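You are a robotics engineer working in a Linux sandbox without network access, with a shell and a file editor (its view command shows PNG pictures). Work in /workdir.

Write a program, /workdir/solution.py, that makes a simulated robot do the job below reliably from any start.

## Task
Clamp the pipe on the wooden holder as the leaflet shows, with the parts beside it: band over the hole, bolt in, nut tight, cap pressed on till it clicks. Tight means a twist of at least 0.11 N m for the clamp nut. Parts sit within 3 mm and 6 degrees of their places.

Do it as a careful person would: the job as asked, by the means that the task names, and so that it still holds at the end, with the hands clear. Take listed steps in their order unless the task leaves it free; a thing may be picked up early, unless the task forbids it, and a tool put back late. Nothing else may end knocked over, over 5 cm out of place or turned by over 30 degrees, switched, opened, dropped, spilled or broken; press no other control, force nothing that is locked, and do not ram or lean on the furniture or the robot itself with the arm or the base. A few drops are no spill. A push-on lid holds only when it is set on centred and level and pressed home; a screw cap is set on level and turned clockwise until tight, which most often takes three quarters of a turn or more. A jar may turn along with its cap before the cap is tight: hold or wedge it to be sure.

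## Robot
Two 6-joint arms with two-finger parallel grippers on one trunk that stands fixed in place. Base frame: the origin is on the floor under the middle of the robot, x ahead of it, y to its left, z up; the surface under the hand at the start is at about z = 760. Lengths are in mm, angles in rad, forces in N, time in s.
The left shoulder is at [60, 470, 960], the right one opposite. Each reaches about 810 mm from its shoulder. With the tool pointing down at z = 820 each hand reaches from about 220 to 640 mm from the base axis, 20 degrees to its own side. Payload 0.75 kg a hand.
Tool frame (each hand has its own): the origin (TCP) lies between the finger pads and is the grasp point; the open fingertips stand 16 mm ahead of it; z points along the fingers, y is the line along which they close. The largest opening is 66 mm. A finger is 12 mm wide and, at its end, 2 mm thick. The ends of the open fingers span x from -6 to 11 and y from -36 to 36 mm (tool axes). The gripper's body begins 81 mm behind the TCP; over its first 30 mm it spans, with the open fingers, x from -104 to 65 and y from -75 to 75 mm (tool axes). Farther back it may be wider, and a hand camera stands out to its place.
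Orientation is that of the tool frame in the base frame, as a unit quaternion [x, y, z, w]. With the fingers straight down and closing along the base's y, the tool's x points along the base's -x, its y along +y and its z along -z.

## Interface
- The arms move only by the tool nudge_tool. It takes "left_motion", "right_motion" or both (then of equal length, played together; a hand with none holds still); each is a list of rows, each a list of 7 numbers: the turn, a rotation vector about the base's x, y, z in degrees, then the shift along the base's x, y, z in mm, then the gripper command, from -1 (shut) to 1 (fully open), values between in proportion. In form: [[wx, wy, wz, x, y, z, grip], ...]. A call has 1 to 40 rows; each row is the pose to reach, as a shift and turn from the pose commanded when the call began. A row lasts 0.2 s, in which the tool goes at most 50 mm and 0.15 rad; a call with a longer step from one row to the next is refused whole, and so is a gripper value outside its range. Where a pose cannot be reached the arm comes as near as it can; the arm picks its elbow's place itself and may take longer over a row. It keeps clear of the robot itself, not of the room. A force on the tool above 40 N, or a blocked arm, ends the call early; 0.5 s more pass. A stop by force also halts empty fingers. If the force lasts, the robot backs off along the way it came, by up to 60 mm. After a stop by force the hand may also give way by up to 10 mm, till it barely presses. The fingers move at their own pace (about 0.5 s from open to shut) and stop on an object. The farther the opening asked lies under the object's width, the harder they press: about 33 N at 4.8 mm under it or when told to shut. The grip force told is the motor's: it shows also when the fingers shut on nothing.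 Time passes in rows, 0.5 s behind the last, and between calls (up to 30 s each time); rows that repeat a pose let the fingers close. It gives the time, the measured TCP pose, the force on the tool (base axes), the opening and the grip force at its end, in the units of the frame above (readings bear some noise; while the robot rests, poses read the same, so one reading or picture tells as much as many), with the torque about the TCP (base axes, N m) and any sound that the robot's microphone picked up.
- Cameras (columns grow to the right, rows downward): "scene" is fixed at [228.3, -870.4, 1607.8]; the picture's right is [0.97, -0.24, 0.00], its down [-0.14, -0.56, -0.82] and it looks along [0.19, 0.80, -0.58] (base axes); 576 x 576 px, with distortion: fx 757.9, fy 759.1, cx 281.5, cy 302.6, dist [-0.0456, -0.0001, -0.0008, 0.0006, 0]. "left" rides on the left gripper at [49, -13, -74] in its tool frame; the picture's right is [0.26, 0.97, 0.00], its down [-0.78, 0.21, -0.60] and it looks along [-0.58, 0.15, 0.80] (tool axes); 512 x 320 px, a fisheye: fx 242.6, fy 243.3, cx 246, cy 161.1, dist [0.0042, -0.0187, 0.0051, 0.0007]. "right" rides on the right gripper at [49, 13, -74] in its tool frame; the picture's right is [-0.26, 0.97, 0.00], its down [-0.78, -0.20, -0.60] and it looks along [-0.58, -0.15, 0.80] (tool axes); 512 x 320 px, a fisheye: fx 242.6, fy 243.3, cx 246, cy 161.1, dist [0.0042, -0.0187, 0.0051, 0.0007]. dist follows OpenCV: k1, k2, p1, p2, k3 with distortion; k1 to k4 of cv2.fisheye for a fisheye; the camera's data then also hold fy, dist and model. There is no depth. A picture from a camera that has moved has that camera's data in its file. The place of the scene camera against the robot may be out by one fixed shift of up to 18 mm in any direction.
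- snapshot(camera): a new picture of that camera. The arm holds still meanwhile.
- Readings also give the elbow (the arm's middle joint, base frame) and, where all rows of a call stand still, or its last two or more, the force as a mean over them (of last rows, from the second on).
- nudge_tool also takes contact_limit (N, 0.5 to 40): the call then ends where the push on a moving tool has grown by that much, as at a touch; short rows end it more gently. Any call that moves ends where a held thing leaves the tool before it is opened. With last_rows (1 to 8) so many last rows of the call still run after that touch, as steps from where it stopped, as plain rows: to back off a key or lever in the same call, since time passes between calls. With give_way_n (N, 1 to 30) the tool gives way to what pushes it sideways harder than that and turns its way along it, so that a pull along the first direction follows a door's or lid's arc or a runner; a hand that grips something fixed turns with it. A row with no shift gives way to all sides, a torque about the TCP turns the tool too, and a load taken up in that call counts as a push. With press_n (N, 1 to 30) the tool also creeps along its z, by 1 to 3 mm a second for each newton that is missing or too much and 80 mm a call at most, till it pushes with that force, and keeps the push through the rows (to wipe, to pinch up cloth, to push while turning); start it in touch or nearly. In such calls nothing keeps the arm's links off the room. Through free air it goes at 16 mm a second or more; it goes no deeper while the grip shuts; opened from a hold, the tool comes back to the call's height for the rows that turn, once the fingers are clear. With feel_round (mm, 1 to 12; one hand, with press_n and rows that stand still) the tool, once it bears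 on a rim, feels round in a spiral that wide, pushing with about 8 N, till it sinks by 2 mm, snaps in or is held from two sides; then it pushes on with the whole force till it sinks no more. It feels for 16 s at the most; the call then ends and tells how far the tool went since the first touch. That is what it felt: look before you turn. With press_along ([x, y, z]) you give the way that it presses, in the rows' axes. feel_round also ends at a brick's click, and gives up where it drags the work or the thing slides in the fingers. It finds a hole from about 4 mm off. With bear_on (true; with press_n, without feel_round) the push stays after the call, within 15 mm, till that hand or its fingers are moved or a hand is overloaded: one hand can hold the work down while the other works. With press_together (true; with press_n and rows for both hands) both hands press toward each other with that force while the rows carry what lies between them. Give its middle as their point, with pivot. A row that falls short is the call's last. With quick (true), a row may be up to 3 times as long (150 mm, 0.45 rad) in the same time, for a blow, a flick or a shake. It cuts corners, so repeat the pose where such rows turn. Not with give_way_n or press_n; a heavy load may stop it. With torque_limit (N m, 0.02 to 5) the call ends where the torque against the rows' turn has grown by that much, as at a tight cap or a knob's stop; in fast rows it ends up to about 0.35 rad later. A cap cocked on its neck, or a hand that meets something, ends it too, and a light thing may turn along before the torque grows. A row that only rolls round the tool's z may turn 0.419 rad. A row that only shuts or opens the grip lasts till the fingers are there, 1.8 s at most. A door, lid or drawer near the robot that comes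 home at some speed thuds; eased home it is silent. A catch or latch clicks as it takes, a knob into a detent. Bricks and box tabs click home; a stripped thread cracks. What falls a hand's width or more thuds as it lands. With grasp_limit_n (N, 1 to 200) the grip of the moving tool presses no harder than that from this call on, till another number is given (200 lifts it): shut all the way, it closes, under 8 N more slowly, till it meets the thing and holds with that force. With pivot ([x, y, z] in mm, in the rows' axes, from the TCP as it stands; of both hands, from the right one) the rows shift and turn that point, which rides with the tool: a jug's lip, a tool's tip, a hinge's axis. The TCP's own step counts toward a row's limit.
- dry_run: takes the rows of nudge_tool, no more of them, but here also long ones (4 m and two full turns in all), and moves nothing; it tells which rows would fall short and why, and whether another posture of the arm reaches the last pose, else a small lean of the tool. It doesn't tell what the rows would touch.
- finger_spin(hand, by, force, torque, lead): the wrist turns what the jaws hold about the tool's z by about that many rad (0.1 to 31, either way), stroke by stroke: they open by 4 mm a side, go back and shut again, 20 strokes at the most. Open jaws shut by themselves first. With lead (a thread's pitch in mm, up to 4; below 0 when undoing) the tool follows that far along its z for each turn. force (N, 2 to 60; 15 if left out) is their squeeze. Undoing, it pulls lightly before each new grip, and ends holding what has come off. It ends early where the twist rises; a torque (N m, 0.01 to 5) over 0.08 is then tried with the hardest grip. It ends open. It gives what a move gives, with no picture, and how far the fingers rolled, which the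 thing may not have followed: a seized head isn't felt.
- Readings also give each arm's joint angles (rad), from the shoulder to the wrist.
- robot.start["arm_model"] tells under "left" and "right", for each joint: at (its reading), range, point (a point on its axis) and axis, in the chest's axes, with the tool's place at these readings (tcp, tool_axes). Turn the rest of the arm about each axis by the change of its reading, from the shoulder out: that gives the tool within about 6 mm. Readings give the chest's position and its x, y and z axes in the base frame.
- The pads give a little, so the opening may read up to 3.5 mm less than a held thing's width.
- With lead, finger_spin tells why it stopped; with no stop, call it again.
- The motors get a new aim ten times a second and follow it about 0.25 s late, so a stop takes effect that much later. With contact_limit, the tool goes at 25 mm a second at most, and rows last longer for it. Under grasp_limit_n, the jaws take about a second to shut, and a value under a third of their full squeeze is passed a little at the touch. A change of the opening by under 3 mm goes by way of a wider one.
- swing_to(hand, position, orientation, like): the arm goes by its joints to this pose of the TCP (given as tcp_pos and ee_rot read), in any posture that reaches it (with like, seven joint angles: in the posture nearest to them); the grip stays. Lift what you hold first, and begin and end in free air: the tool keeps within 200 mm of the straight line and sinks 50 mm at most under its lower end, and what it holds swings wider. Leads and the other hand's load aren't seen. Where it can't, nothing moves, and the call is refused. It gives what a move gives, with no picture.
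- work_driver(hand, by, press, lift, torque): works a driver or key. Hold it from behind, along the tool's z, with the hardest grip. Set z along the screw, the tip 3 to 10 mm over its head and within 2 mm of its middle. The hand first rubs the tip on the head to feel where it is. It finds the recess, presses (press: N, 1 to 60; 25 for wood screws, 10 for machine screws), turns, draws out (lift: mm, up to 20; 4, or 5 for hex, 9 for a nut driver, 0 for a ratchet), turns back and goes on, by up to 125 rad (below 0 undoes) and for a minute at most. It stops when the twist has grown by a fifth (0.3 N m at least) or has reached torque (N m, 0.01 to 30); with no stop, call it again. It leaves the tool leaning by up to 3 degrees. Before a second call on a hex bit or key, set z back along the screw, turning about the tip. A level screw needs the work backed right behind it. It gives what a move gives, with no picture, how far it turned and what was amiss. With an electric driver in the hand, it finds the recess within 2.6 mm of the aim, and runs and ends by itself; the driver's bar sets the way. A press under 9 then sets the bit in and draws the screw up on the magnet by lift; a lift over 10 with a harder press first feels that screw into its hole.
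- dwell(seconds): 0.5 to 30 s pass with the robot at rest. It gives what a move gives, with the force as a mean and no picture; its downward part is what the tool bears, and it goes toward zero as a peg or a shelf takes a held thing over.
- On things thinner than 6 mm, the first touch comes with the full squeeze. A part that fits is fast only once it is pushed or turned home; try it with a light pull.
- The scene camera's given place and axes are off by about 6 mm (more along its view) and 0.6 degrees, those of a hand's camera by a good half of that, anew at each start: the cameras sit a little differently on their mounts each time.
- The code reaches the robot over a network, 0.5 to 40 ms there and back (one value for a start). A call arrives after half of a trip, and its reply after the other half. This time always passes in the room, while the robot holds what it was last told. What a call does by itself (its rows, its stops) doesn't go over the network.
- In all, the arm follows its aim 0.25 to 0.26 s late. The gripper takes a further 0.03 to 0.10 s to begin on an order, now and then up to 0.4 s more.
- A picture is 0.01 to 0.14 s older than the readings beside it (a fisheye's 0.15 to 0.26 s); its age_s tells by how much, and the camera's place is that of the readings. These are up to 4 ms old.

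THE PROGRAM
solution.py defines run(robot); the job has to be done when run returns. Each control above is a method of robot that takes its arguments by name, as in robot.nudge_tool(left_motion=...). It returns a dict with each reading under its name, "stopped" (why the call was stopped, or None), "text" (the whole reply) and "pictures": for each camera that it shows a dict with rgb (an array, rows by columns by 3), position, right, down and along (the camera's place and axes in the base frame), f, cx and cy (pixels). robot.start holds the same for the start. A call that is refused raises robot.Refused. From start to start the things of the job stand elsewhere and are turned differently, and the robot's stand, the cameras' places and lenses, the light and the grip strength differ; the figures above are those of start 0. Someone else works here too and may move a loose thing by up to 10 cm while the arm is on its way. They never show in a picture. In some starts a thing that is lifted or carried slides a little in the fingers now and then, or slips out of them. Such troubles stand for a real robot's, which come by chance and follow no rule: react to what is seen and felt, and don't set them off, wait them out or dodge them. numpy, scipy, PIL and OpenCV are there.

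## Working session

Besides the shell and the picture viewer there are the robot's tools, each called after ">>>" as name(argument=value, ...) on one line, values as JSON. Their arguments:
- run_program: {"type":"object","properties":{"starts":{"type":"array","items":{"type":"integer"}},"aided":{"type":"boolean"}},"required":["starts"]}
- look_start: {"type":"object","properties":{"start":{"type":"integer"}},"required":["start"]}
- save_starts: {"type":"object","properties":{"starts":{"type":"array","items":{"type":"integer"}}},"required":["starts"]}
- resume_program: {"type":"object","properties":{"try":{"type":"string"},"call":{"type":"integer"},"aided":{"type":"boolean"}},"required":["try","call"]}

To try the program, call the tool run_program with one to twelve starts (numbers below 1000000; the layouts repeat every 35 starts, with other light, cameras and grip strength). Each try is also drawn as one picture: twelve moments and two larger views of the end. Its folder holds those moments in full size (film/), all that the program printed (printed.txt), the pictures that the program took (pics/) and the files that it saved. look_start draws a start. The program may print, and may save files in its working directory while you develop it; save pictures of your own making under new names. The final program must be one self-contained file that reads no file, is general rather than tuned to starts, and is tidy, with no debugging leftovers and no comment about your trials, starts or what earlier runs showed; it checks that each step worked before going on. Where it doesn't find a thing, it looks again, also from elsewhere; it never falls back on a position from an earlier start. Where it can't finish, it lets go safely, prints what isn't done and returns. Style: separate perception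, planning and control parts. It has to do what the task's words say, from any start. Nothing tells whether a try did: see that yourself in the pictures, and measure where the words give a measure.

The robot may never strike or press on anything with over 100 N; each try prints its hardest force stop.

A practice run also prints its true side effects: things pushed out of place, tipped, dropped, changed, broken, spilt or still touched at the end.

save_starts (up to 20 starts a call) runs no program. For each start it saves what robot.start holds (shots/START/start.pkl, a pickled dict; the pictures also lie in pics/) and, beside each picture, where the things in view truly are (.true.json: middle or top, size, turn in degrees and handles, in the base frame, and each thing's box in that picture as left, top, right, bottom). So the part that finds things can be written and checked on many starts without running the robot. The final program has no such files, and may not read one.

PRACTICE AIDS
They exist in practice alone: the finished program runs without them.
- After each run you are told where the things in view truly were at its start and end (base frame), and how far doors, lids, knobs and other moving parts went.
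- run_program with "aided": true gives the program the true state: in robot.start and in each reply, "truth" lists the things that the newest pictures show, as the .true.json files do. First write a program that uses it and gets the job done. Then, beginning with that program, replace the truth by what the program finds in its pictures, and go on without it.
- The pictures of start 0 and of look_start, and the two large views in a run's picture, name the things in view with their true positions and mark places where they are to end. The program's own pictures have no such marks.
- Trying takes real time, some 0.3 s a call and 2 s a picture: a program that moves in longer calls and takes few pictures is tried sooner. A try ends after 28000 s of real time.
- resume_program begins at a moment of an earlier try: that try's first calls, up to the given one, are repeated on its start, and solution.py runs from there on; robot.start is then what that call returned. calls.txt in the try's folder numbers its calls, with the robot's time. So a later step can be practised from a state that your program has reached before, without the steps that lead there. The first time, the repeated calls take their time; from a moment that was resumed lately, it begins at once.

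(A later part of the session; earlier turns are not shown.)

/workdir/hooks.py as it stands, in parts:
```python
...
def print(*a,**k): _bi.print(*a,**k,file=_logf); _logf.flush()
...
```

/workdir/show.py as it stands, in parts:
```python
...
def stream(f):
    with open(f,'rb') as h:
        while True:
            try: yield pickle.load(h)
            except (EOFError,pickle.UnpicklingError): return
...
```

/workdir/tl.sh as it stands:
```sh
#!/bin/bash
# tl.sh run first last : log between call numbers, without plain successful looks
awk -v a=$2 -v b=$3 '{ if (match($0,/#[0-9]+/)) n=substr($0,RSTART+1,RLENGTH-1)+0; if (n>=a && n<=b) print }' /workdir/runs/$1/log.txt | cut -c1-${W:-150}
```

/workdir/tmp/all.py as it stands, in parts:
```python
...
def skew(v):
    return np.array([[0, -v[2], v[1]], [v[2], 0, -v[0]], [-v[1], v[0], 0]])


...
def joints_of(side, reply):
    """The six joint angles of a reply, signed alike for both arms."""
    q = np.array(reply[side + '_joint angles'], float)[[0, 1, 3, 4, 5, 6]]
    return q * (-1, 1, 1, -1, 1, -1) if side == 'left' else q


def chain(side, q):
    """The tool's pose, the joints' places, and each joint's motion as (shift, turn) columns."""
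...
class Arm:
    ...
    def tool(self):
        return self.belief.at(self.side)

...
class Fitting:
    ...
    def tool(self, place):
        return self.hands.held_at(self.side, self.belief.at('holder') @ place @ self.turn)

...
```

```bash
cd /workdir && ./tl.sh 020_start0 205 236 | grep " band ok" | cut -c1-100; grep -v " band ok" runs/020_start5/log.txt | awk '/^START_NUT/,/^END/' | grep -v "settle r True n1\|settle l True n1" | cut -c1-130 | head -230
```

```text
  #205 l band ok 0.45 n152 d0.2/2 (0.1 -0.6 49.3) r0.2 y-0 E(1.4 0.1 -0.6) T t0 y0
  #209 l band ok 0.38 n130 d0.2/0 (0.0 -0.4 49.3) r0.0 y0 E(1.3 0.2 -0.7) T t0 y0
  #210 r band ok 0.40 n215 d0.2/1 (-0.0 -0.4 49.3) r0.7 y0 E(1.3 0.2 -0.5) T t0 y0
  #212 l band ok 0.29 n117 d0.4/1 (0.1 -0.9 49.4) r1.8 y-0 E(1.4 -0.2 -0.1) T t0 y0
  #213 r band ok 0.39 n215 d0.2/1 (0.0 -0.9 49.4) r2.7 y-0 E(1.4 -0.2 0.1) T t0 y0
  #218 l band ok 0.38 n171 d0.6/1 (0.1 -0.4 49.3) r1.3 y0 E(1.4 0.2 -0.3) T t0 y0
  #219 r band ok 0.42 n215 d0.1/0 (0.0 -0.5 49.3) r1.7 y-0 E(1.4 0.3 -0.2) T t0 y0
  #222 l band ok 0.42 n138 d0.3/3 (0.1 -0.6 49.3) r-0.2 y-0 E(1.4 0.1 -0.7) T t0 y0
  #223 r band ok 0.41 n216 d0.1/1 (0.0 -0.6 49.4) r1.1 y-0 E(1.3 0.1 -0.3) T t0 y0
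  #225 l band ok 0.34 n127 d0.2/2 (0.0 -0.5 49.3) r0.3 y-0 E(1.3 0.3 -0.6) T t0 y0
  #226 r band ok 0.39 n216 d0.1/1 (0.0 -0.4 49.3) r1.1 y-0 E(1.3 0.3 -0.4) T t0 y0
  #231 l band ok 0.39 n133 d0.6/1 (0.2 -0.6 49.4) r11.3 y-0 E(1.8 0.2 -0.5) T t11 y0
  #232 r band ok 0.33 n216 d0.2/2 (0.1 -0.4 49.5) r12.8 y-0 E(1.8 0.4 0.0) T t11 y0
  #235 l band ok 0.35 n158 d0.8/2 (0.1 -2.2 49.4) r0.4 y-0 E(1.4 -0.5 -0.5) T t0 y0
  #236 r band ok 0.41 n211 d0.1/1 (0.1 -2.1 49.4) r1.5 y-0 E(1.4 -0.4 -0.2) T t0 y0
START_NUT  #181 t515
  #183 r nut ok 0.29 n37 d0.6/1 (-35.7 0.2 92.6) t1 y46 E(0.6 -0.1 1.8) T t1 y45 slip(0 -1 1 0 -0 1)
  #186 line r (0.1 0.3 1.5)(0.2 -0.2 0.5) F(-8 -9 1) tip(-32.8 0.9 81.9)
  #187 r nut ok 0.28 n35 d0.2/0 (-33.8 0.0 80.6) t0 y46 E(0.4 -0.3 1.8) T t1 y45 slip(0 -1 1 0 -1 1)
  #188 l nut ok 0.31 n39 d0.4/1 (-33.8 0.1 80.3) t0 y46 E(0.5 -0.2 1.4) T t1 y45 slip(0 -1 1 0 -0 2)
  #190 r nut ok 0.27 n36 d0.1/1 (-32.9 0.8 75.9) t0 y46 E(2.4 0.5 3.1) T t1 y44 slip(1 -1 0 -0 -0 2)
  #191 l nut NO 0.17 n40 d0.0/0 (-32.9 0.8 75.9) t0 y46 E(2.4 0.5 3.1) T t1 y44 slip(1 -1 0 -0 -0 2)
  #193 step r (0.3 0.9 4.8)(-0.7 0.2 0.2) F(-10 -12 4) tip(-33.0 0.7 70.7)
  #194 roll 60 True q5 1.166 lag 17 M 0.13 gap 13.5 tip(-32.6 -1.4 70.0) F(0 0 -2)
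  #195 step r (-0.7 -1.4 -3.6)(-0.4 0.2 -0.0) F(0 -0 -5) tip(-33.3 -2.8 73.4)
  #196 r nut ok 0.31 n38 d0.4/0 (-34.9 -0.8 71.3) t6 y-14 E(1.5 0.4 1.4) T t6 y-16 slip(0 -0 0 -0 -1 2)
  #197 l nut NO 0.16 n43 d0.0/0 (-34.9 -0.8 71.3) t6 y-14 E(1.5 0.4 1.4) T t6 y-16 slip(0 -0 0 -0 -1 2)
  #198 step r (-1.6 -0.1 2.0)(3.4 -1.6 0.7) F(3 5 0) tip(-34.2 -1.6 70.4)
TIGHTEN  #201 t605
  #203 roll -120 True q5 -0.951 lag -2 M -0.13 gap 24.4 tip(-35.7 -1.0 65.7) F(-2 -2 -2)
  #208 settle r True n5 q2 0.69 (0.2 0.3 1.8)(0.3 -1.3 -0.0) F(2 3 0)
  #209 set_gap r 13.7 f 23.2
  #210 step r (-2.4 -0.2 0.1)(-0.1 -0.2 0.1) F(-6 -7 0) tip(-34.8 0.7 67.2)
  #211 roll 180 True q5 2.180 lag 15 M 0.11 gap 13.6 tip(-35.8 0.5 68.7) F(-10 -14 -4)
  #216 roll -180 True q5 -0.960 lag -0 M -0.12 gap 23.5 tip(-36.3 1.8 66.4) F(-7 -9 -1)
  #221 settle r True n5 q2 0.71 (-0.3 -0.8 -1.5)(0.4 -1.3 0.1) F(8 10 0)
  #222 set_gap r 13.6 f 22.9
  #223 step r (-3.2 1.8 0.5)(-0.7 -0.9 0.4) F(6 9 0) tip(-35.6 1.4 63.4)
  #224 roll 180 True q5 2.176 lag 14 M 0.08 gap 13.5 tip(-36.0 1.8 64.6) F(-7 -10 -2)
  #229 roll -180 True q5 -0.981 lag -6 M -0.08 gap 24.5 tip(-35.8 1.9 67.0) F(-3 -3 -1)
  #234 settle r False n5 q2 0.72 (-0.8 -2.0 -2.5)(0.6 -0.6 0.0) F(5 4 -0)
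  #235 set_gap r 13.6 f 22.3
  #236 step r (-3.5 2.3 0.3)(-0.4 -0.7 0.3) F(-2 -2 -1) tip(-35.9 0.7 62.5)
  #237 roll 180 True q5 2.157 lag 14 M 0.11 gap 13.6 tip(-36.6 1.6 63.6) F(-8 -10 -0)
  #241 roll -180 True q5 -0.981 lag -1 M -0.10 gap 24.7 tip(-35.3 3.1 63.7) F(10 10 -1)
  #244 settle r True n3 q2 0.72 (0.1 0.4 -0.3)(0.2 -1.4 0.0) F(-4 -5 -1)
  #245 set_gap r 13.4 f 23.0
  #246 step r (-3.2 1.2 -0.2)(-0.2 -1.0 0.4) F(1 3 1) tip(-35.6 2.1 64.4)
  #247 roll 180 True q5 2.152 lag 15 M 0.13 gap 13.3 tip(-35.7 0.7 64.6) F(4 6 0)
  #252 settle r True n2 q2 0.73 (-0.1 -1.0 0.1)(1.0 -0.6 0.2) F(-0 1 -0)
  #253 roll -180 True q5 -1.018 lag 1 M -0.08 gap 24.4 tip(-36.0 1.8 63.8) F(2 3 -1)
  #254 set_gap r 13.6 f 22.9
  #255 step r (-2.9 2.4 -0.1)(-0.3 -0.7 0.4) F(-3 -2 0) tip(-35.4 2.4 63.8)
  #256 roll 180 True q5 2.122 lag 10 M 0.10 gap 13.5 tip(-35.7 1.8 63.0) F(-4 -4 -2)
  #260 roll -180 True q5 -1.009 lag -8 M -0.05 gap 24.6 tip(-36.4 1.7 61.5) F(1 1 -1)
  #262 settle r True n2 q2 0.74 (0.4 0.2 -1.6)(1.3 -1.5 0.1) F(6 8 -1)
  #263 set_gap r 13.6 f 22.9
  #264 step r (-2.9 2.2 -0.1)(-0.3 -0.5 0.2) F(0 1 0) tip(-35.3 2.9 62.1)
  #265 roll 180 True q5 2.126 lag 14 M 0.12 gap 13.5 tip(-35.8 1.8 62.8) F(-9 -12 -4)
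  #270 roll -180 True q5 -1.011 lag -5 M -0.11 gap 23.4 tip(-36.4 2.8 63.8) F(2 3 -0)
  #271 set_gap r 13.6 f 22.8
  #272 step r (-3.0 1.5 0.2)(-0.4 -0.4 0.2) F(1 4 -0) tip(-35.4 2.3 64.3)
  #273 roll 180 True q5 2.126 lag 12 M 0.08 gap 13.6 tip(-35.4 2.1 64.7) F(-8 -10 -2)
  #278 settle r True n2 q2 0.74 (-0.5 -1.4 0.4)(1.0 -0.9 0.2) F(4 3 -0)
  #279 roll -180 True q5 -1.021 lag -5 M -0.11 gap 24.6 tip(-36.8 2.4 63.4) F(-5 -5 -1)
  #281 set_gap r 13.6 f 23.0
  #282 step r (-1.8 0.0 -0.0)(-1.0 -0.5 0.2) F(-6 -8 -1) tip(-34.2 -0.1 66.4)
  #283 roll 180 True q5 2.115 lag 11 M 0.08 gap 13.6 tip(-34.7 1.8 67.3) F(-2 -2 -2)
  #288 roll -180 True q5 -1.037 lag -4 M -0.09 gap 23.5 tip(-34.0 1.0 63.9) F(1 2 -1)
  #290 set_gap r 13.5 f 23.1
  #291 step r (-0.9 1.4 0.2)(-0.3 -0.6 0.2) F(7 9 2) tip(-33.3 1.4 64.2)
  #292 roll 180 True q5 2.091 lag 14 M 0.13 gap 13.4 tip(-34.2 0.8 66.1) F(-11 -12 -3)
  #297 roll -180 True q5 -1.042 lag -4 M -0.08 gap 24.4 tip(-33.2 1.8 64.5) F(5 7 1)
  #299 set_gap r 13.6 f 22.7
  #300 step r (-1.7 1.4 0.1)(-0.3 -0.5 0.3) F(5 6 -1) tip(-34.2 0.9 61.9)
  #301 roll 180 True q5 2.080 lag 18 M 0.14 gap 13.5 tip(-34.2 1.6 62.9) F(-1 -1 -1)
  #305 roll -180 True q5 -1.051 lag -8 M -0.13 gap 23.4 tip(-34.4 1.1 63.3) F(-6 -7 -1)
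  #306 set_gap r 13.5 f 23.1
  #307 step r (-1.4 1.7 -0.2)(0.0 -0.4 0.2) F(8 12 -0) tip(-33.8 1.0 63.6)
  #308 roll 180 True q5 2.079 lag 15 M 0.20 gap 13.6 tip(-33.2 0.9 66.1) F(1 1 -0)
  #314 settle r True n3 q2 0.67 (0.1 0.1 1.7)(0.2 0.1 0.1) F(-3 -4 0)
  #315 roll -180 True q5 -1.072 lag -2 M -0.13 gap 23.5 tip(-32.7 2.6 65.9) F(-3 -4 -0)
  #317 set_gap r 13.5 f 23.3
  #318 nudge_tool: stopped in row 22 (right hand): the torque grew by the amount asked; the commanded pose is now the measured one
  #318 roll 180 False q5 1.541 lag -0 M -0.02 gap 13.7 tip(-33.4 2.6 63.7) F(5 6 2)
WRENCH  #318 t1115
  #319 roll 2 True q5 1.543 lag 26 M 0.30 gap 13.6 tip(-34.1 2.1 63.3) F(-2 -5 -2)
  #325 settle r True n3 q2 0.67 (-0.0 -0.5 2.3)(0.2 -0.0 0.2) F(-4 -4 -0)
  #326 roll -180 True q5 -1.587 lag -2 M -0.06 gap 24.0 tip(-37.2 3.1 59.0) F(9 14 -1)
  #331 settle r False n5 q2 0.72 (0.3 1.9 -2.0)(0.9 -1.8 0.2) F(10 13 -1)
  #332 set_gap r 13.8 f 22.7
  #333 step r (-2.0 1.7 -0.0)(0.1 -0.9 0.4) F(9 13 1) tip(-34.4 3.7 58.9)
WRENCH  #333 t1140
  #334 roll 2 True q5 -1.573 lag 19 M 0.27 gap 14.3 tip(-34.2 3.5 59.0) F(10 12 1)
  #335 roll 2 True q5 -1.548 lag 22 M 0.30 gap 14.4 tip(-34.2 3.5 59.1) F(11 12 0)
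  #344 settle r False n5 q2 0.76 (1.4 1.7 -1.9)(1.9 -2.2 0.2) F(10 12 -2)
  #345 set_gap r 14.3 f 22.8
  #346 step r (-1.6 2.0 0.1)(0.0 -0.7 0.3) F(-3 -2 0) tip(-33.9 3.9 58.9)
WRENCH  #346 t1162
  #347 roll 2 True q5 -1.562 lag 23 M 0.27 gap 14.3 tip(-33.6 3.8 58.8) F(7 8 2)
  #348 roll 2 True q5 -1.529 lag 18 M 0.34 gap 14.3 tip(-33.6 3.9 59.0) F(9 10 3)
  #354 settle r True n3 q2 0.74 (-1.2 -0.5 -1.4)(0.9 -2.1 0.2) F(-8 -9 0)
  #357 settle r True n3 q2 0.75 (-0.4 -0.6 0.8)(1.0 -2.5 -0.0) F(-7 -10 0)
  #358 set_gap r 13.8 f 23.5
  #359 step r (-2.0 3.3 0.3)(-0.0 -0.9 0.4) F(7 10 -1) tip(-34.4 3.2 62.8)
WRENCH  #359 t1182
  #360 roll 2 True q5 -1.515 lag 17 M 0.23 gap 13.7 tip(-34.3 3.1 62.7) F(10 11 1)
  #361 roll 2 True q5 -1.485 lag 15 M 0.23 gap 14.0 tip(-34.0 3.2 62.8) F(10 11 2)
  #362 roll 2 True q5 -1.457 lag 15 M 0.24 gap 14.1 tip(-33.9 3.1 62.9) F(9 10 2)
  #363 roll 2 True q5 -1.428 lag 14 M 0.23 gap 14.1 tip(-34.0 3.0 62.8) F(9 10 2)
  #364 roll 2 True q5 -1.400 lag 13 M 0.23 gap 14.6 tip(-33.9 3.1 62.9) F(9 11 2)
  #370 settle r True n2 q2 0.78 (-0.6 0.4 1.1)(2.0 -2.1 0.1) F(-9 -12 0)
  #371 set_gap r 14.7 f 22.5
  #372 step r (-2.4 2.4 0.1)(0.0 -1.0 0.4) F(8 11 0) tip(-34.8 3.2 62.6)
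WRENCH  #372 t1205
  #373 roll 2 True q5 -1.422 lag 18 M 0.21 gap 14.7 tip(-34.7 3.0 62.7) F(10 13 1)
  #374 roll 2 True q5 -1.391 lag 15 M 0.20 gap 14.6 tip(-34.7 2.9 62.8) F(9 12 1)
  #375 roll 2 True q5 -1.360 lag 12 M 0.24 gap 14.7 tip(-34.5 2.6 63.0) F(9 11 1)
  #376 roll 2 True q5 -1.335 lag 15 M 0.21 gap 15.1 tip(-34.3 2.5 63.0) F(11 11 0)
  #377 roll 2 True q5 -1.307 lag 15 M 0.24 gap 15.2 tip(-34.2 2.4 63.1) F(9 11 1)
  #378 roll 2 True q5 -1.271 lag 7 M 0.19 gap 15.2 tip(-34.1 2.3 63.0) F(9 10 1)
  #379 roll 2 True q5 -1.248 lag 12 M 0.22 gap 15.3 tip(-34.0 2.2 63.0) F(8 9 3)
  #384 settle r True n2 q2 0.77 (0.0 -1.2 -1.9)(1.5 -2.1 0.2) F(-9 -13 0)
  #389 settle r False n5 q2 0.78 (1.7 0.3 -1.4)(2.0 -2.9 0.2) F(9 9 -2)
  #390 set_gap r 15.6 f 22.9
  #391 step r (-1.8 3.6 0.1)(-0.3 -1.2 0.4) F(8 11 0) tip(-34.2 5.1 59.8)
WRENCH  #391 t1233
  #392 roll 2 True q5 -1.260 lag 16 M 0.28 gap 15.7 tip(-34.1 4.9 59.8) F(10 12 -0)
  #393 roll 2 True q5 -1.230 lag 14 M 0.29 gap 15.9 tip(-34.0 4.8 59.9) F(10 12 2)
  #398 settle r True n2 q2 0.74 (-0.5 -1.1 -1.8)(1.3 -1.8 0.2) F(-8 -12 0)
  #403 settle r False n5 q2 0.75 (1.2 1.0 -2.0)(2.0 -2.5 -0.0) F(10 13 -1)
  #404 set_gap r 15.9 f 23.2
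  #405 step r (-2.4 4.5 0.1)(-0.3 -1.1 0.4) F(6 10 0) tip(-34.8 6.4 59.3)
WRENCH  #405 t1252
  #406 roll 2 True q5 -1.241 lag 17 M 0.26 gap 15.5 tip(-34.7 6.2 59.4) F(7 10 1)
  #407 roll 2 True q5 -1.213 lag 17 M 0.26 gap 15.6 tip(-34.5 6.1 59.2) F(10 12 1)
  #408 roll 2 True q5 -1.183 lag 15 M 0.24 gap 15.7 tip(-34.4 5.8 59.2) F(9 11 2)
  #409 roll 2 True q5 -1.155 lag 15 M 0.27 gap 15.7 tip(-34.2 5.7 59.4) F(9 10 2)
  #410 roll 2 True q5 -1.122 lag 10 M 0.16 gap 16.2 tip(-34.0 5.7 59.4) F(9 10 2)
  #411 roll 2 True q5 -1.094 lag 10 M 0.17 gap 16.2 tip(-34.2 5.6 59.2) F(7 9 1)
  #412 roll 2 True q5 -1.068 lag 12 M 0.16 gap 16.2 tip(-34.3 5.5 59.3) F(8 10 2)
  #413 roll 2 True q5 -1.040 lag 12 M 0.19 gap 16.2 tip(-34.2 5.5 59.3) F(8 12 1)
  #414 roll 2 True q5 -1.014 lag 14 M 0.19 gap 16.2 tip(-34.2 5.4 59.4) F(9 11 1)
  #415 roll 2 True q5 -0.986 lag 14 M 0.23 gap 16.2 tip(-34.2 5.4 59.4) F(8 10 2)
  #416 roll 2 True q5 -0.956 lag 12 M 0.26 gap 16.2 tip(-34.0 5.4 59.4) F(8 10 2)
  #422 settle r False n3 q2 0.73 (0.4 -1.9 -2.1)(0.9 -2.2 0.3) F(-10 -13 -0)
  #427 settle r False n5 q2 0.73 (2.4 1.0 -1.5)(1.8 -2.8 -0.0) F(9 13 -1)
  #428 set_gap r 15.9 f 22.8
  #429 step r (-2.1 2.3 -0.0)(-1.0 -0.9 0.2) F(7 11 -0) tip(-34.4 5.0 59.5)
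WRENCH  #429 t1287
  #430 roll 2 True q5 -0.981 lag 14 M 0.26 gap 16.0 tip(-34.4 5.0 59.4) F(10 11 0)
  #431 roll 2 True q5 -0.949 lag 10 M 0.25 gap 16.0 tip(-34.5 4.9 59.4) F(9 12 2)
  #432 roll 2 True q5 -0.929 lag 18 M 0.25 gap 16.3 tip(-34.5 5.0 59.4) F(9 11 2)
  #433 roll 2 True q5 -0.897 lag 14 M 0.18 gap 16.3 tip(-34.1 4.7 59.5) F(10 12 1)
  #434 roll 2 True q5 -0.866 lag 11 M 0.13 gap 16.3 tip(-34.0 4.8 59.5) F(9 11 2)
  #435 roll 2 True q5 -0.845 lag 18 M 0.20 gap 16.3 tip(-34.1 4.8 59.5) F(9 12 2)
  #436 roll 2 True q5 -0.812 lag 13 M 0.18 gap 16.3 tip(-34.1 4.8 59.4) F(9 12 1)
  #437 roll 2 True q5 -0.780 lag 9 M 0.22 gap 16.3 tip(-34.1 4.7 59.5) F(9 13 2)
  #438 roll 2 True q5 -0.759 lag 16 M 0.20 gap 16.3 tip(-34.1 4.7 59.5) F(8 11 2)
  #439 roll 2 True q5 -0.730 lag 15 M 0.17 gap 16.3 tip(-34.2 4.7 59.5) F(9 12 1)
  #440 roll 2 True q5 -0.696 lag 9 M 0.24 gap 16.3 tip(-34.2 4.8 59.5) F(6 8 0)
  #445 settle r True n2 q2 0.73 (0.5 -1.2 -1.9)(1.0 -2.0 0.1) F(-9 -11 0)
  #450 settle r False n5 q2 0.73 (1.7 0.2 -1.3)(1.4 -2.2 -0.1) F(6 8 -2)
  #451 set_gap r 15.4 f 22.8
  #452 step r (-2.1 4.3 0.0)(-0.4 -1.2 0.2) F(4 7 0) tip(-34.4 6.4 60.1)
WRENCH  #452 t1317
  #453 roll 2 True q5 -0.709 lag 10 M 0.15 gap 15.4 tip(-34.2 6.4 60.1) F(8 8 4)
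  #454 roll 2 True q5 -0.681 lag 10 M 0.21 gap 15.4 tip(-34.4 6.5 60.2) F(9 12 1)
  #455 roll 2 True q5 -0.658 lag 15 M 0.18 gap 15.4 tip(-34.4 6.4 60.1) F(10 12 2)
  #456 roll 2 True q5 -0.623 lag 7 M 0.19 gap 15.4 tip(-34.3 6.6 60.2) F(10 12 1)
  #457 roll 2 True q5 -0.602 lag 14 M 0.17 gap 15.4 tip(-34.2 6.6 60.1) F(9 12 1)
  #458 roll 2 True q5 -0.567 lag 7 M 0.17 gap 15.3 tip(-34.2 6.5 60.1) F(9 11 2)
  #459 roll 2 True q5 -0.545 lag 13 M 0.13 gap 15.3 tip(-34.1 6.7 60.1) F(10 12 2)
  #460 roll 2 True q5 -0.520 lag 16 M 0.16 gap 15.6 tip(-34.2 6.4 59.8) F(9 12 1)
  #461 roll 2 True q5 -0.483 lag 7 M 0.12 gap 15.5 tip(-34.2 6.2 59.9) F(9 12 1)
  #462 roll 2 True q5 -0.459 lag 11 M 0.15 gap 15.5 tip(-34.3 6.2 59.9) F(10 11 1)
  #463 roll 2 True q5 -0.428 lag 8 M 0.08 gap 15.1 tip(-34.3 6.1 60.0) F(10 13 1)
  #469 settle r False n3 q2 0.71 (-0.2 -1.8 -2.3)(0.7 -1.8 0.1) F(-10 -12 0)
  #470 roll -60 True q5 -1.503 lag -3 M -0.10 gap 24.4 tip(-41.8 9.3 58.9) F(6 10 1)
  #475 settle r False n5 q2 0.76 (-0.3 -1.0 -2.1)(2.9 -0.9 0.4) F(10 13 0)
  #476 set_gap r 15.4 f 22.7
  #477 step r (-1.9 4.5 -0.1)(-0.4 -0.9 0.3) F(5 7 0) tip(-34.3 3.4 59.6)
  #478 nudge_tool: stopped in row 4 (right hand): the torque grew by the amount asked; the commanded pose is now the measured one
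  #478 roll 180 False q5 -1.197 lag -0 M -0.15 gap 14.3 tip(-33.7 1.5 59.6) F(-6 -9 0)
WRENCH  #478 t1356
  #479 roll 2 True q5 -1.192 lag 23 M 0.25 gap 14.3 tip(-33.5 1.6 59.7) F(6 7 0)
  #480 roll 2 True q5 -1.169 lag 28 M 0.27 gap 14.4 tip(-33.6 1.2 59.9) F(-7 -10 1)
  #481 roll 2 True q5 -1.140 lag 27 M 0.29 gap 14.4 tip(-33.4 1.1 59.9) F(-8 -10 1)
  #487 settle r True n2 q2 0.73 (-0.7 0.0 0.9)(1.5 -0.8 0.3) F(5 7 1)
  #488 set_gap r 14.0 f 23.0
  #489 step r (-1.8 1.9 -0.1)(-0.3 -0.3 0.4) F(7 10 2) tip(-34.3 1.7 62.2)
WRENCH  #489 t1371
  #490 roll 2 True q5 -1.150 lag 25 M 0.29 gap 14.0 tip(-34.3 1.5 62.4) F(2 2 -1)
  #495 r nut ok 0.22 n68 d0.6/2 (-34.1 1.5 56.4) t1 y-2 E(1.2 0.2 -0.5) T t0 y3
FIT_CAP  #496 t1382
INSPECT cap #496 t1382
  #501 r cap ok 0.53 n65 d1.4/0 (-50.8 -281.3 0.6) t0 y1 E(-0.5 -0.6 1.1) T t0 y161
  #501 plan cap ('right', 11, False)
PICK right cap #501 t1396
  #504 r cap ok 0.59 n61 d2.2/0 (-50.0 -280.9 0.7) t0 y16 E(0.3 -0.2 1.2) T t0 y161
  #506 r cap ok 0.67 n59 d0.5/0 (-49.9 -280.8 0.7) t0 y16 E(0.4 -0.1 1.2) T t0 y161
  #509 r cap ok 0.71 n56 d0.2/0 (-49.9 -280.8 0.7) t0 y16 E(0.4 -0.1 1.2) T t0 y161
  #510 step r (1.1 0.8 -0.9)(0.5 0.2 0.3) F(-0 -0 2) tip(-52.3 -280.9 10.2)
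  #512 set_gap r 32.4 f 22.6
  #514 r cap ok 0.69 n42 d0.9/1 (-50.4 -280.4 33.9) t1 y16 E(0.9 -0.6 0.4) T t0 y162 slip(-0 0 -1 -1 0 0)
SLIP_ON  #514 t1413
  #516 r cap ok 0.53 n43 d0.6/0 (-0.1 -100.2 54.0) t77 y61 E(1.4 -1.6 0.1) T t78 y-173 slip(-0 0 -1 -1 0 0)
  #518 r cap ok 0.55 n42 d0.1/0 (-0.8 -100.5 52.3) t77 y61 E(1.6 -2.0 -0.5) T t78 y-173 slip(-1 -0 -1 -1 0 0)
  #519 l cap ok 0.32 n84 d0.4/0 (-0.7 -100.5 52.5) t77 y61 E(1.7 -1.9 -0.4) T t78 y-173 slip(-1 0 -1 -1 0 0)
  #520 line r (-1.2 -0.8 -1.6)(-0.1 -0.3 0.8) F(-9 -6 2) tip(-2.5 -99.3 53.8)
  #521 r cap ok 0.53 n42 d0.1/0 (-1.2 -89.1 53.1) t77 y61 E(1.2 -1.6 0.3) T t78 y-173 slip(-1 -0 -1 -1 0 0)
  #522 l cap ok 0.31 n77 d0.4/0 (-0.9 -89.2 53.4) t77 y60 E(1.4 -1.7 0.5) T t78 y-173 slip(-0 -0 -1 -2 -0 0)
  #527 settle r True n5 q2 1.18 (-1.1 -2.3 -0.6)(0.0 -0.3 0.2) F(-5 -2 0)
  #528 line r (0.4 -3.5 -0.2)(-0.0 -0.1 0.7) F(-11 -6 6) tip(-1.0 -76.8 47.4)
  #529 r band NO 0.14 n29 d0.0/0 (0.0 1.6 49.3) r-35.0 y-0 E(4.2 0.3 -9.9) T t0 y0
  #529 r cap ok 0.51 n42 d0.3/0 (0.2 -66.9 49.0) t90 y61 E(1.7 -1.7 -0.9) T t92 y-178 slip(-1 -0 -1 -2 0 0)
  #530 l cap ok 0.32 n56 d0.3/0 (0.3 -67.0 49.2) t90 y61 E(1.8 -1.8 -0.7) T t92 y-178 slip(-0 -0 -1 -2 0 0)
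  #531 line r (0.3 -4.3 -0.7)(-0.0 -0.2 0.6) F(-13 -9 7) tip(-1.1 -73.1 47.2)
PRESS_CAP  #531 t1453
  #532 push (0 6 -0) F(0 -11 0) tip(-1.3 -72.7 47.3) lead(65 -6 -1 17 -6 3)
  #533 push (0 10 -0) F(0 -18 0) tip(-1.5 -72.0 47.5) lead(105 -6 -8 26 -3 2)
  #534 nudge_tool: heard: snap stopped in row 6 (right hand): the arm was blocked; the commanded pose is now the measured one
  #534 push (0 14 -0) F(2 1 -0) tip(-1.1 -69.6 47.6) lead(0 4 -1 1 -1 -3)
Setback: the cap did not click.
FREE_HANDS  #534 t1459
BACK_OUT  #534 t1459
  #536 nudge_tool: heard: pop
  #536 line r (-1.4 -0.1 -0.3)(-0.1 0.3 -0.1) F(10 4 -6) tip(-2.7 -106.4 47.3)
LAY_ASIDE right #536 t1463
PUT_DOWN right #536 t1463
  #538 r cap ok 0.32 n21 d0.3/1 (-1.9 -360.0 23.2) t1 y15 E(0.4 -0.2 -1.3) T t2 y152 slip(-0 -0 -0 -3 1 0)
  #539 line r (-0.5 0.8 -0.4)(-0.3 -0.4 -0.5) F(-9 -2 2) tip(-2.2 -359.7 16.6)
  #540 line r (-2.2 0.1 1.0)(-0.0 0.0 -0.5) F(1 -1 5) tip(-4.4 -359.6 9.0)
TAKE_STOCK cap #545 t1487
  #548 r bolt ok 0.25 n29 d0.2/0 (-34.4 1.9 37.4) t1 y-0 E(0.7 0.6 -0.6) T t0 y174
  #548 r nut ok 0.24 n68 d0.2/1 (-34.4 1.7 56.3) t1 y9 E(0.8 0.4 -0.5) T t0 y3
  #550 r bolt NO 0.17 n26 d0.0/0 (-33.8 1.7 38.1) t0 y0 E(1.5 0.4 0.1) T t0 y174
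  #550 r nut ok 0.34 n66 d0.5/1 (-33.7 1.3 56.8) t0 y9 E(1.6 -0.0 -0.1) T t0 y3
  #552 r bolt ok 0.26 n32 d0.1/0 (-34.0 1.9 37.4) t1 y-0 E(1.0 0.6 -0.6) T t0 y174
  #552 r nut ok 0.25 n68 d0.4/3 (-34.7 1.9 56.5) t1 y2 E(0.5 0.6 -0.3) T t0 y3
  #552 review {'band': np.True_, 'bolt': np.False_, 'nut': np.False_}
FIT_CAP  #552 t1502
INSPECT cap #552 t1502
  #554 r cap ok 0.51 n65 d1.0/0 (-2.5 -359.2 0.2) t0 y15 E(0.8 -0.5 0.7) T t0 y152
  #554 plan cap ('right', 11, False)
```

```bash
cd /workdir && for s in 0 3 5 33; do echo == $s; awk '/^PRESS_CAP/{p=1} /^LEAVE|^FREE/{p=0} p' runs/020_start$s/log.txt | cut -c1-170; grep -B1 "^PRESS_CAP" runs/020_start$s/log.txt | grep line; done; cat > tmp/f1.py <<'EOF'
from show import *
for s,side,nos in((0,'right',(371,372)),(5,'right',(531,532,533))):
    C=list(stream('runs/020_start%d/calls.stream'%s))
    for n in nos:
        r=C[n][2];q=joints_of(side,r);tool,_,mo=chain(side,q);rate=np.vstack([mo[:3]-skew(tool[:3,3])@mo[3:],mo[3:]])
        print(s,n,r[side+'_contact_force'],r[side+'_moment'],'tau',rate.T@np.r_[r[side+'_contact_force'],1000*np.array(r[side+'_moment'])]/1000)
EOF
./py tmp/f1.py
```

```text
== 0
PRESS_CAP  #371 t1231
  #372 nudge_tool: heard: snap
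  #372 push (-0 6 -0) F(3 -11 -1) tip(0.2 -70.7 48.8) lead(72 -5 -4 14 5 -2)
  #371 line r (-0.0 -3.4 0.2)(-0.3 -0.3 0.6) F(-17 -16 7) tip(0.3 -71.6 48.6)
== 3
PRESS_CAP  #388 t1230
  #389 push (0 6 -0) F(-6 -14 -0) tip(0.0 -71.3 47.2) lead(70 -5 -2 20 2 -0)
  #390 nudge_tool: heard: snap
  #390 push (0 10 -0) F(8 -12 -4) tip(0.0 -69.4 47.1) lead(113 -11 -8 13 8 -0)
  #388 line r (0.4 -4.4 -0.4)(-0.2 -0.4 0.6) F(-16 -15 9) tip(0.5 -72.1 47.0)
== 5
PRESS_CAP  #531 t1453
  #532 push (0 6 -0) F(0 -11 0) tip(-1.3 -72.7 47.3) lead(65 -6 -1 17 -6 3)
  #533 push (0 10 -0) F(0 -18 0) tip(-1.5 -72.0 47.5) lead(105 -6 -8 26 -3 2)
  #534 nudge_tool: heard: snap stopped in row 6 (right hand): the arm was blocked; the commanded pose is now the measured one
  #534 push (0 14 -0) F(2 1 -0) tip(-1.1 -69.6 47.6) lead(0 4 -1 1 -1 -3)
Setback: the cap did not click.
PRESS_CAP  #583 t1571
  #584 push (0 6 -0) F(0 -10 -1) tip(-1.5 -70.7 45.6) lead(63 -5 -3 15 2 -10)
  #585 nudge_tool: heard: snap
  #585 push (0 10 -0) F(-0 -19 -1) tip(-1.4 -69.5 45.5) lead(104 -6 -10 20 7 -4)
  #531 line r (0.3 -4.3 -0.7)(-0.0 -0.2 0.6) F(-13 -9 7) tip(-1.1 -73.1 47.2)
  #583 line r (0.4 -5.3 0.2)(0.1 0.9 0.3) F(-11 -10 8) tip(-1.0 -72.1 45.4)
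== 33
PRESS_CAP  #327 t1133
  #328 push (-0 6 0) F(-0 -10 0) tip(-1.2 -71.9 47.6) lead(65 -3 -3 18 -2 14)
  #329 nudge_tool: heard: snap
  #329 push (-0 10 0) F(7 -16 -1) tip(-1.6 -70.9 47.9) lead(105 -4 -11 20 1 5)
  #327 line r (0.2 -4.6 0.0)(0.3 -0.1 0.3) F(-13 -9 5) tip(-1.0 -72.1 47.4)
0 371 [-16.8, -16.1, 6.6] [-0.01, -0.1, -0.06] tau [ 0.88 -1.18  2.72 -0.85  3.19 -0.06]
0 372 [2.6, -10.9, -1.3] [-0.01, 0.12, -0.19] tau [-6.47  1.53  1.49 -0.7  -0.85  0.19]
5 531 [-12.8, -9.3, 6.9] [-0.13, -0.12, 0.0] tau [ 1.16 -1.66  2.14 -0.79  3.01 -0.05]
5 532 [0.0, -11.3, 0.2] [-0.07, 0.18, -0.16] tau [-4.86  0.76  1.39 -1.12  0.29  0.25]
5 533 [0.5, -18.5, 0.2] [-0.2, 0.22, -0.24] tau [-8.12  1.22  2.18 -1.95  0.33  0.36]
```

```bash
cd /workdir && for s in 3 33; do echo == $s; grep -v " band ok" runs/020_start$s/log.txt | awk '/^START_NUT/,/^FIT_CAP/' | grep -v "settle r True n1\|settle l True n1\|roll -\|set_gap" | cut -c1-125; done
```

```text
== 3
START_NUT  #229 t655
  #231 l nut NO 0.24 n34 d0.0/0 (-34.8 -0.7 93.3) t0 y-15 E(1.5 0.0 0.4) T t0 y-76 slip(0 -1 -0 -0 0 -0)
  #231 l nut NO 0.28 n36 d0.0/0 (-34.8 -0.7 93.3) t0 y-15 E(1.5 0.0 0.4) T t0 y-76 slip(0 -1 -0 -0 0 -0)
  #233 line l (0.1 1.1 -0.9)(0.2 0.1 0.1) F(-2 2 2) tip(-36.2 0.3 80.8)
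  #234 l nut NO 0.19 n36 d0.0/0 (-35.7 0.5 77.9) t0 y-15 E(1.6 0.2 0.1) T t0 y-75 slip(0 -1 -0 -0 0 -0)
  #235 r nut ok 0.30 n37 d2.3/2 (-36.7 0.5 79.9) t1 y-15 E(0.7 0.2 2.1) T t0 y-75 slip(-1 -1 2 -1 1 -0)
  #237 l nut NO 0.22 n34 d0.0/0 (-36.3 -1.1 74.6) t2 y-15 E(1.1 0.7 2.8) T t0 y-75 slip(-1 -1 1 -1 1 -0)
  #238 r nut ok 0.35 n31 d0.5/0 (-36.4 -1.1 75.1) t2 y-15 E(1.0 0.7 3.3) T t0 y-75 slip(-1 -1 2 -2 0 -0)
  #240 step l (1.7 -0.9 5.7)(-1.6 0.6 -0.1) F(0 -0 8) tip(-33.8 -1.8 70.2)
  #241 roll 60 True q5 0.646 lag 1 M 0.08 gap 13.2 tip(-34.4 -2.1 71.1) F(-5 5 -2)
  #242 step l (-0.2 0.2 -1.4)(-0.0 -0.0 -0.1) F(8 -7 -4) tip(-34.6 -1.9 76.7)
  #243 l nut ok 0.26 n36 d0.5/1 (-35.6 -0.8 74.7) t1 y-75 E(0.8 2.0 0.8) T t0 y225 slip(-1 -1 2 -1 0 -1)
  #244 r nut NO 0.23 n51 d0.0/0 (-35.6 -0.8 74.7) t1 y-75 E(0.8 2.0 0.8) T t0 y225 slip(-1 -1 2 -1 0 -1)
  #245 step l (-1.7 -1.1 1.8)(-0.8 0.8 -0.5) F(0 -2 2) tip(-34.6 -0.4 68.8)
TIGHTEN  #248 t737
  #253 step l (-1.2 -0.7 0.7)(0.3 -0.1 -0.1) F(-4 3 0) tip(-33.8 -0.7 66.2)
  #254 roll 297 True q5 2.693 lag 0 M 0.07 gap 13.7 tip(-34.4 -1.6 67.7) F(-9 6 -2)
  #259 settle l True n2 q2 0.96 (0.8 0.5 2.3)(0.4 0.0 -0.1) F(3 -3 1)
  #264 step l (-1.3 -0.5 0.8)(0.4 -0.1 -0.1) F(-7 6 -2) tip(-33.8 0.0 64.9)
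  #266 roll 300 True q5 2.690 lag 3 M 0.08 gap 13.3 tip(-35.1 -1.4 67.1) F(-7 6 -1)
  #275 step l (-1.3 -0.5 0.0)(0.4 -0.8 -0.2) F(-1 2 -0) tip(-33.9 -0.1 63.5)
  #277 roll 300 True q5 2.688 lag 0 M 0.09 gap 13.5 tip(-35.5 -1.6 64.7) F(-4 2 -0)
  #286 step l (-1.8 -0.3 0.5)(0.3 -0.6 -0.2) F(-8 6 0) tip(-34.4 0.3 62.8)
  #288 roll 299 True q5 2.686 lag 6 M 0.11 gap 13.4 tip(-35.5 -0.8 65.0) F(-9 7 -2)
  #297 step l (-1.3 0.6 0.4)(0.3 -0.4 -0.0) F(-6 5 0) tip(-33.9 0.9 64.0)
  #299 roll 300 True q5 2.690 lag 5 M 0.05 gap 13.3 tip(-34.6 -0.0 65.6) F(-3 2 -0)
  #308 step l (-0.7 -0.2 0.1)(-0.1 -0.3 -0.1) F(2 -2 -0) tip(-33.3 -0.1 63.7)
  #310 roll 298 True q5 2.691 lag 4 M 0.11 gap 13.3 tip(-33.8 -2.0 65.1) F(-3 3 -1)
  #315 settle l True n2 q2 0.98 (-0.6 0.8 0.1)(0.6 -0.3 0.0) F(5 -3 0)
  #321 settle l True n4 q2 0.97 (0.6 -0.9 1.6)(0.1 -0.6 -0.0) F(6 -4 -1)
  #323 step l (-0.6 -1.6 0.0)(0.2 -0.2 -0.2) F(-1 1 0) tip(-33.1 -1.5 64.4)
  #325 roll 300 True q5 2.679 lag 11 M 0.12 gap 13.4 tip(-30.9 -0.8 67.4) F(-5 3 -3)
  #330 settle l True n2 q2 0.97 (0.2 -0.1 2.1)(0.7 -0.4 0.0) F(4 -2 1)
  #334 settle l True n2 q2 0.98 (-0.7 1.3 -0.5)(1.0 -0.4 -0.1) F(4 -3 1)
  #336 step l (-1.6 -0.4 0.1)(0.3 -0.3 -0.2) F(-2 0 1) tip(-34.2 0.7 60.6)
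  #337 nudge_tool: stopped in row 4 (left hand): the torque grew by the amount asked; the commanded pose is now the measured 
  #337 roll 300 False q5 -2.206 lag 0 M -0.17 gap 13.3 tip(-34.1 0.3 60.6) F(2 -1 -0)
WRENCH  #337 t1114
  #338 roll 2 True q5 -2.185 lag 7 M 0.16 gap 13.3 tip(-34.1 0.4 60.6) F(0 -1 0)
  #339 roll 2 True q5 -2.166 lag 16 M 0.25 gap 13.3 tip(-33.9 0.5 60.7) F(1 -1 -1)
  #340 roll 2 True q5 -2.142 lag 20 M 0.28 gap 13.3 tip(-33.8 0.7 61.5) F(-9 7 0)
  #345 step l (-1.2 -0.3 -0.1)(0.1 -0.1 -0.1) F(-0 1 -0) tip(-33.8 1.2 62.8)
WRENCH  #345 t1128
  #346 roll 2 True q5 -2.136 lag 18 M 0.27 gap 13.4 tip(-33.8 1.6 62.9) F(-8 8 -2)
  #347 roll 2 True q5 -2.108 lag 18 M 0.32 gap 13.4 tip(-33.5 1.7 63.0) F(-7 5 -1)
  #352 l nut ok 0.24 n68 d0.9/2 (-34.2 -0.8 57.6) t2 y48 E(1.2 -1.1 0.7) T t0 y264
FIT_CAP  #353 t1141
== 33
START_NUT  #172 t488
  #174 r nut NO 0.17 n36 d0.0/0 (-35.5 -0.4 91.7) t0 y45 E(1.8 0.3 -1.2) T t1 y105 slip(0 -1 0 1 1 0)
  #174 r nut NO 0.25 n41 d0.0/0 (-35.5 -0.4 91.7) t0 y45 E(1.8 0.3 -1.2) T t1 y105 slip(0 -1 0 1 1 0)
  #176 line r (-2.2 -1.1 -1.2)(-0.2 0.3 0.1) F(-2 -1 2) tip(-37.1 0.2 80.3)
  #177 r nut NO 0.19 n37 d0.0/0 (-36.4 0.6 78.1) t0 y45 E(1.9 0.3 -0.7) T t1 y105 slip(0 -1 0 1 1 0)
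  #178 l nut ok 0.35 n36 d2.0/1 (-37.1 0.3 80.0) t1 y45 E(1.3 -0.0 1.1) T t1 y105 slip(-0 -1 2 2 1 -0)
  #180 settle r True n2 q2 0.86 (-0.1 -0.3 1.0)(0.7 0.7 0.0) F(-6 -5 -2)
  #181 r nut NO 0.21 n35 d0.0/0 (-35.5 1.7 74.1) t1 y45 E(0.8 -0.7 0.2) T t2 y105 slip(-0 -0 2 2 1 -0)
  #182 l nut NO 0.21 n30 d0.0/0 (-35.5 1.7 74.1) t1 y45 E(0.8 -0.7 0.2) T t2 y105 slip(-0 -0 2 2 1 -0)
  #181 r nut NO 0.24 n36 d0.0/0 (-35.5 1.7 74.1) t1 y45 E(0.8 -0.7 0.2) T t2 y105 slip(-0 -0 2 2 1 -0)
  #182 l nut ok 0.37 n28 d3.5/4 (-35.5 1.1 77.6) t5 y44 E(1.1 -1.4 3.7) T t2 y105 slip(-1 -1 6 5 3 -2)
  #189 settle r False n7 q2 0.86 (-1.4 -0.6 1.2)(-0.8 1.4 -0.1) F(-4 -6 -2)
  #190 step r (-0.6 0.3 6.8)(-0.8 1.3 -0.4) F(-5 -6 8) tip(-34.7 2.4 67.9)
  #191 roll 60 True q5 1.122 lag 7 M 0.05 gap 13.4 tip(-35.3 2.9 68.5) F(2 2 0)
  #192 step r (-0.5 0.1 -0.4)(0.3 0.0 -0.3) F(10 13 -3) tip(-35.8 3.1 75.1)
  #193 r nut ok 0.29 n36 d2.1/4 (-37.5 5.2 77.9) t6 y-16 E(-1.6 1.7 4.0) T t2 y47 slip(-2 1 6 4 -0 -3)
  #194 l nut NO 0.19 n44 d0.0/0 (-37.5 5.2 77.9) t6 y-16 E(-1.6 1.7 4.0) T t2 y47 slip(-2 1 6 4 -0 -3)
  #195 step r (-0.8 0.9 4.7)(1.8 -1.8 0.1) F(-11 -12 4) tip(-33.2 1.3 67.8)
TIGHTEN  #198 t583
  #202 roll 275 True q5 2.693 lag 8 M 0.05 gap 13.4 tip(-35.0 3.1 64.5) F(-4 -5 -2)
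  #211 settle r True n4 q2 0.76 (0.1 0.2 -1.1)(-1.2 0.8 0.0) F(0 1 -2)
  #213 step r (-0.9 1.2 -0.0)(-0.2 -0.3 0.1) F(7 9 -1) tip(-33.5 1.8 63.0)
  #215 roll 300 True q5 2.691 lag 10 M 0.05 gap 13.2 tip(-34.5 2.8 66.2) F(-6 -7 -1)
  #223 settle r True n2 q2 0.77 (0.1 0.7 0.2)(-1.2 0.1 -0.1) F(8 10 -0)
  #225 step r (-0.2 1.6 0.2)(-0.0 -0.5 0.1) F(5 6 -0) tip(-32.8 1.8 64.1)
  #227 roll 300 True q5 2.691 lag 15 M 0.07 gap 13.4 tip(-34.9 1.1 64.7) F(-9 -10 -2)
  #235 step r (-0.4 0.2 -0.2)(0.2 -0.5 0.1) F(6 7 -0) tip(-33.1 -1.0 61.9)
  #237 roll 300 True q5 2.679 lag 7 M 0.06 gap 13.3 tip(-34.1 0.8 62.5) F(-1 -0 0)
  #245 step r (-0.6 -0.8 -0.0)(0.3 -0.1 0.0) F(-3 -2 0) tip(-33.2 -0.1 62.8)
  #247 roll 300 True q5 2.677 lag 11 M 0.06 gap 13.5 tip(-35.1 2.3 63.7) F(-2 -2 -0)
  #255 settle r True n2 q2 0.81 (0.3 1.1 -1.1)(-0.6 -0.1 0.1) F(7 8 0)
  #257 step r (-0.9 0.7 -0.0)(-0.0 -0.5 0.2) F(5 7 0) tip(-33.5 1.4 60.5)
  #259 roll 300 True q5 2.681 lag 9 M 0.05 gap 13.4 tip(-34.7 2.9 59.6) F(7 8 -1)
  #268 step r (-1.9 0.8 -0.1)(-0.4 -0.4 0.2) F(6 7 0) tip(-34.5 0.9 61.6)
  #270 roll 300 True q5 2.683 lag 10 M 0.12 gap 13.4 tip(-35.2 0.7 60.6) F(-0 -0 1)
  #277 step r (-2.1 0.5 0.0)(-0.1 -0.3 0.1) F(-2 -2 0) tip(-34.7 -0.3 61.4)
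  #278 nudge_tool: stopped in row 7 (right hand): the torque grew by the amount asked; the commanded pose is now the measured
  #278 roll 300 False q5 -1.740 lag -0 M -0.14 gap 13.5 tip(-35.3 -0.5 61.0) F(-6 -7 0)
WRENCH  #278 t1013
  #279 roll 2 True q5 -1.731 lag 19 M 0.04 gap 13.5 tip(-35.2 0.6 61.0) F(1 2 0)
  #280 roll 2 True q5 -1.703 lag 19 M 0.28 gap 13.5 tip(-35.1 0.8 61.0) F(9 9 2)
  #281 roll 2 True q5 -1.677 lag 21 M 0.26 gap 13.5 tip(-35.2 0.2 61.1) F(-7 -8 0)
  #282 roll 2 True q5 -1.651 lag 23 M 0.32 gap 13.6 tip(-35.1 0.1 61.2) F(-0 -1 -1)
  #288 step r (-2.3 -0.3 0.1)(-0.2 -0.2 0.4) F(-2 -2 -1) tip(-34.9 -0.4 61.1)
WRENCH  #288 t1028
  #289 roll 2 True q5 -2.697 lag 24 M 0.20 gap 13.3 tip(-35.2 -0.6 61.3) F(-6 -8 0)
  #290 roll 2 True q5 -2.670 lag 25 M 0.28 gap 13.4 tip(-35.3 -0.7 61.4) F(-1 -2 -0)
  #291 roll 2 True q5 -2.641 lag 24 M 0.35 gap 13.6 tip(-35.5 -0.7 61.5) F(-10 -10 1)
  #296 r nut ok 0.25 n68 d0.7/5 (-34.1 -0.9 56.4) t0 y24 E(1.2 -0.2 -0.4) T t0 y84
FIT_CAP  #297 t1043
```

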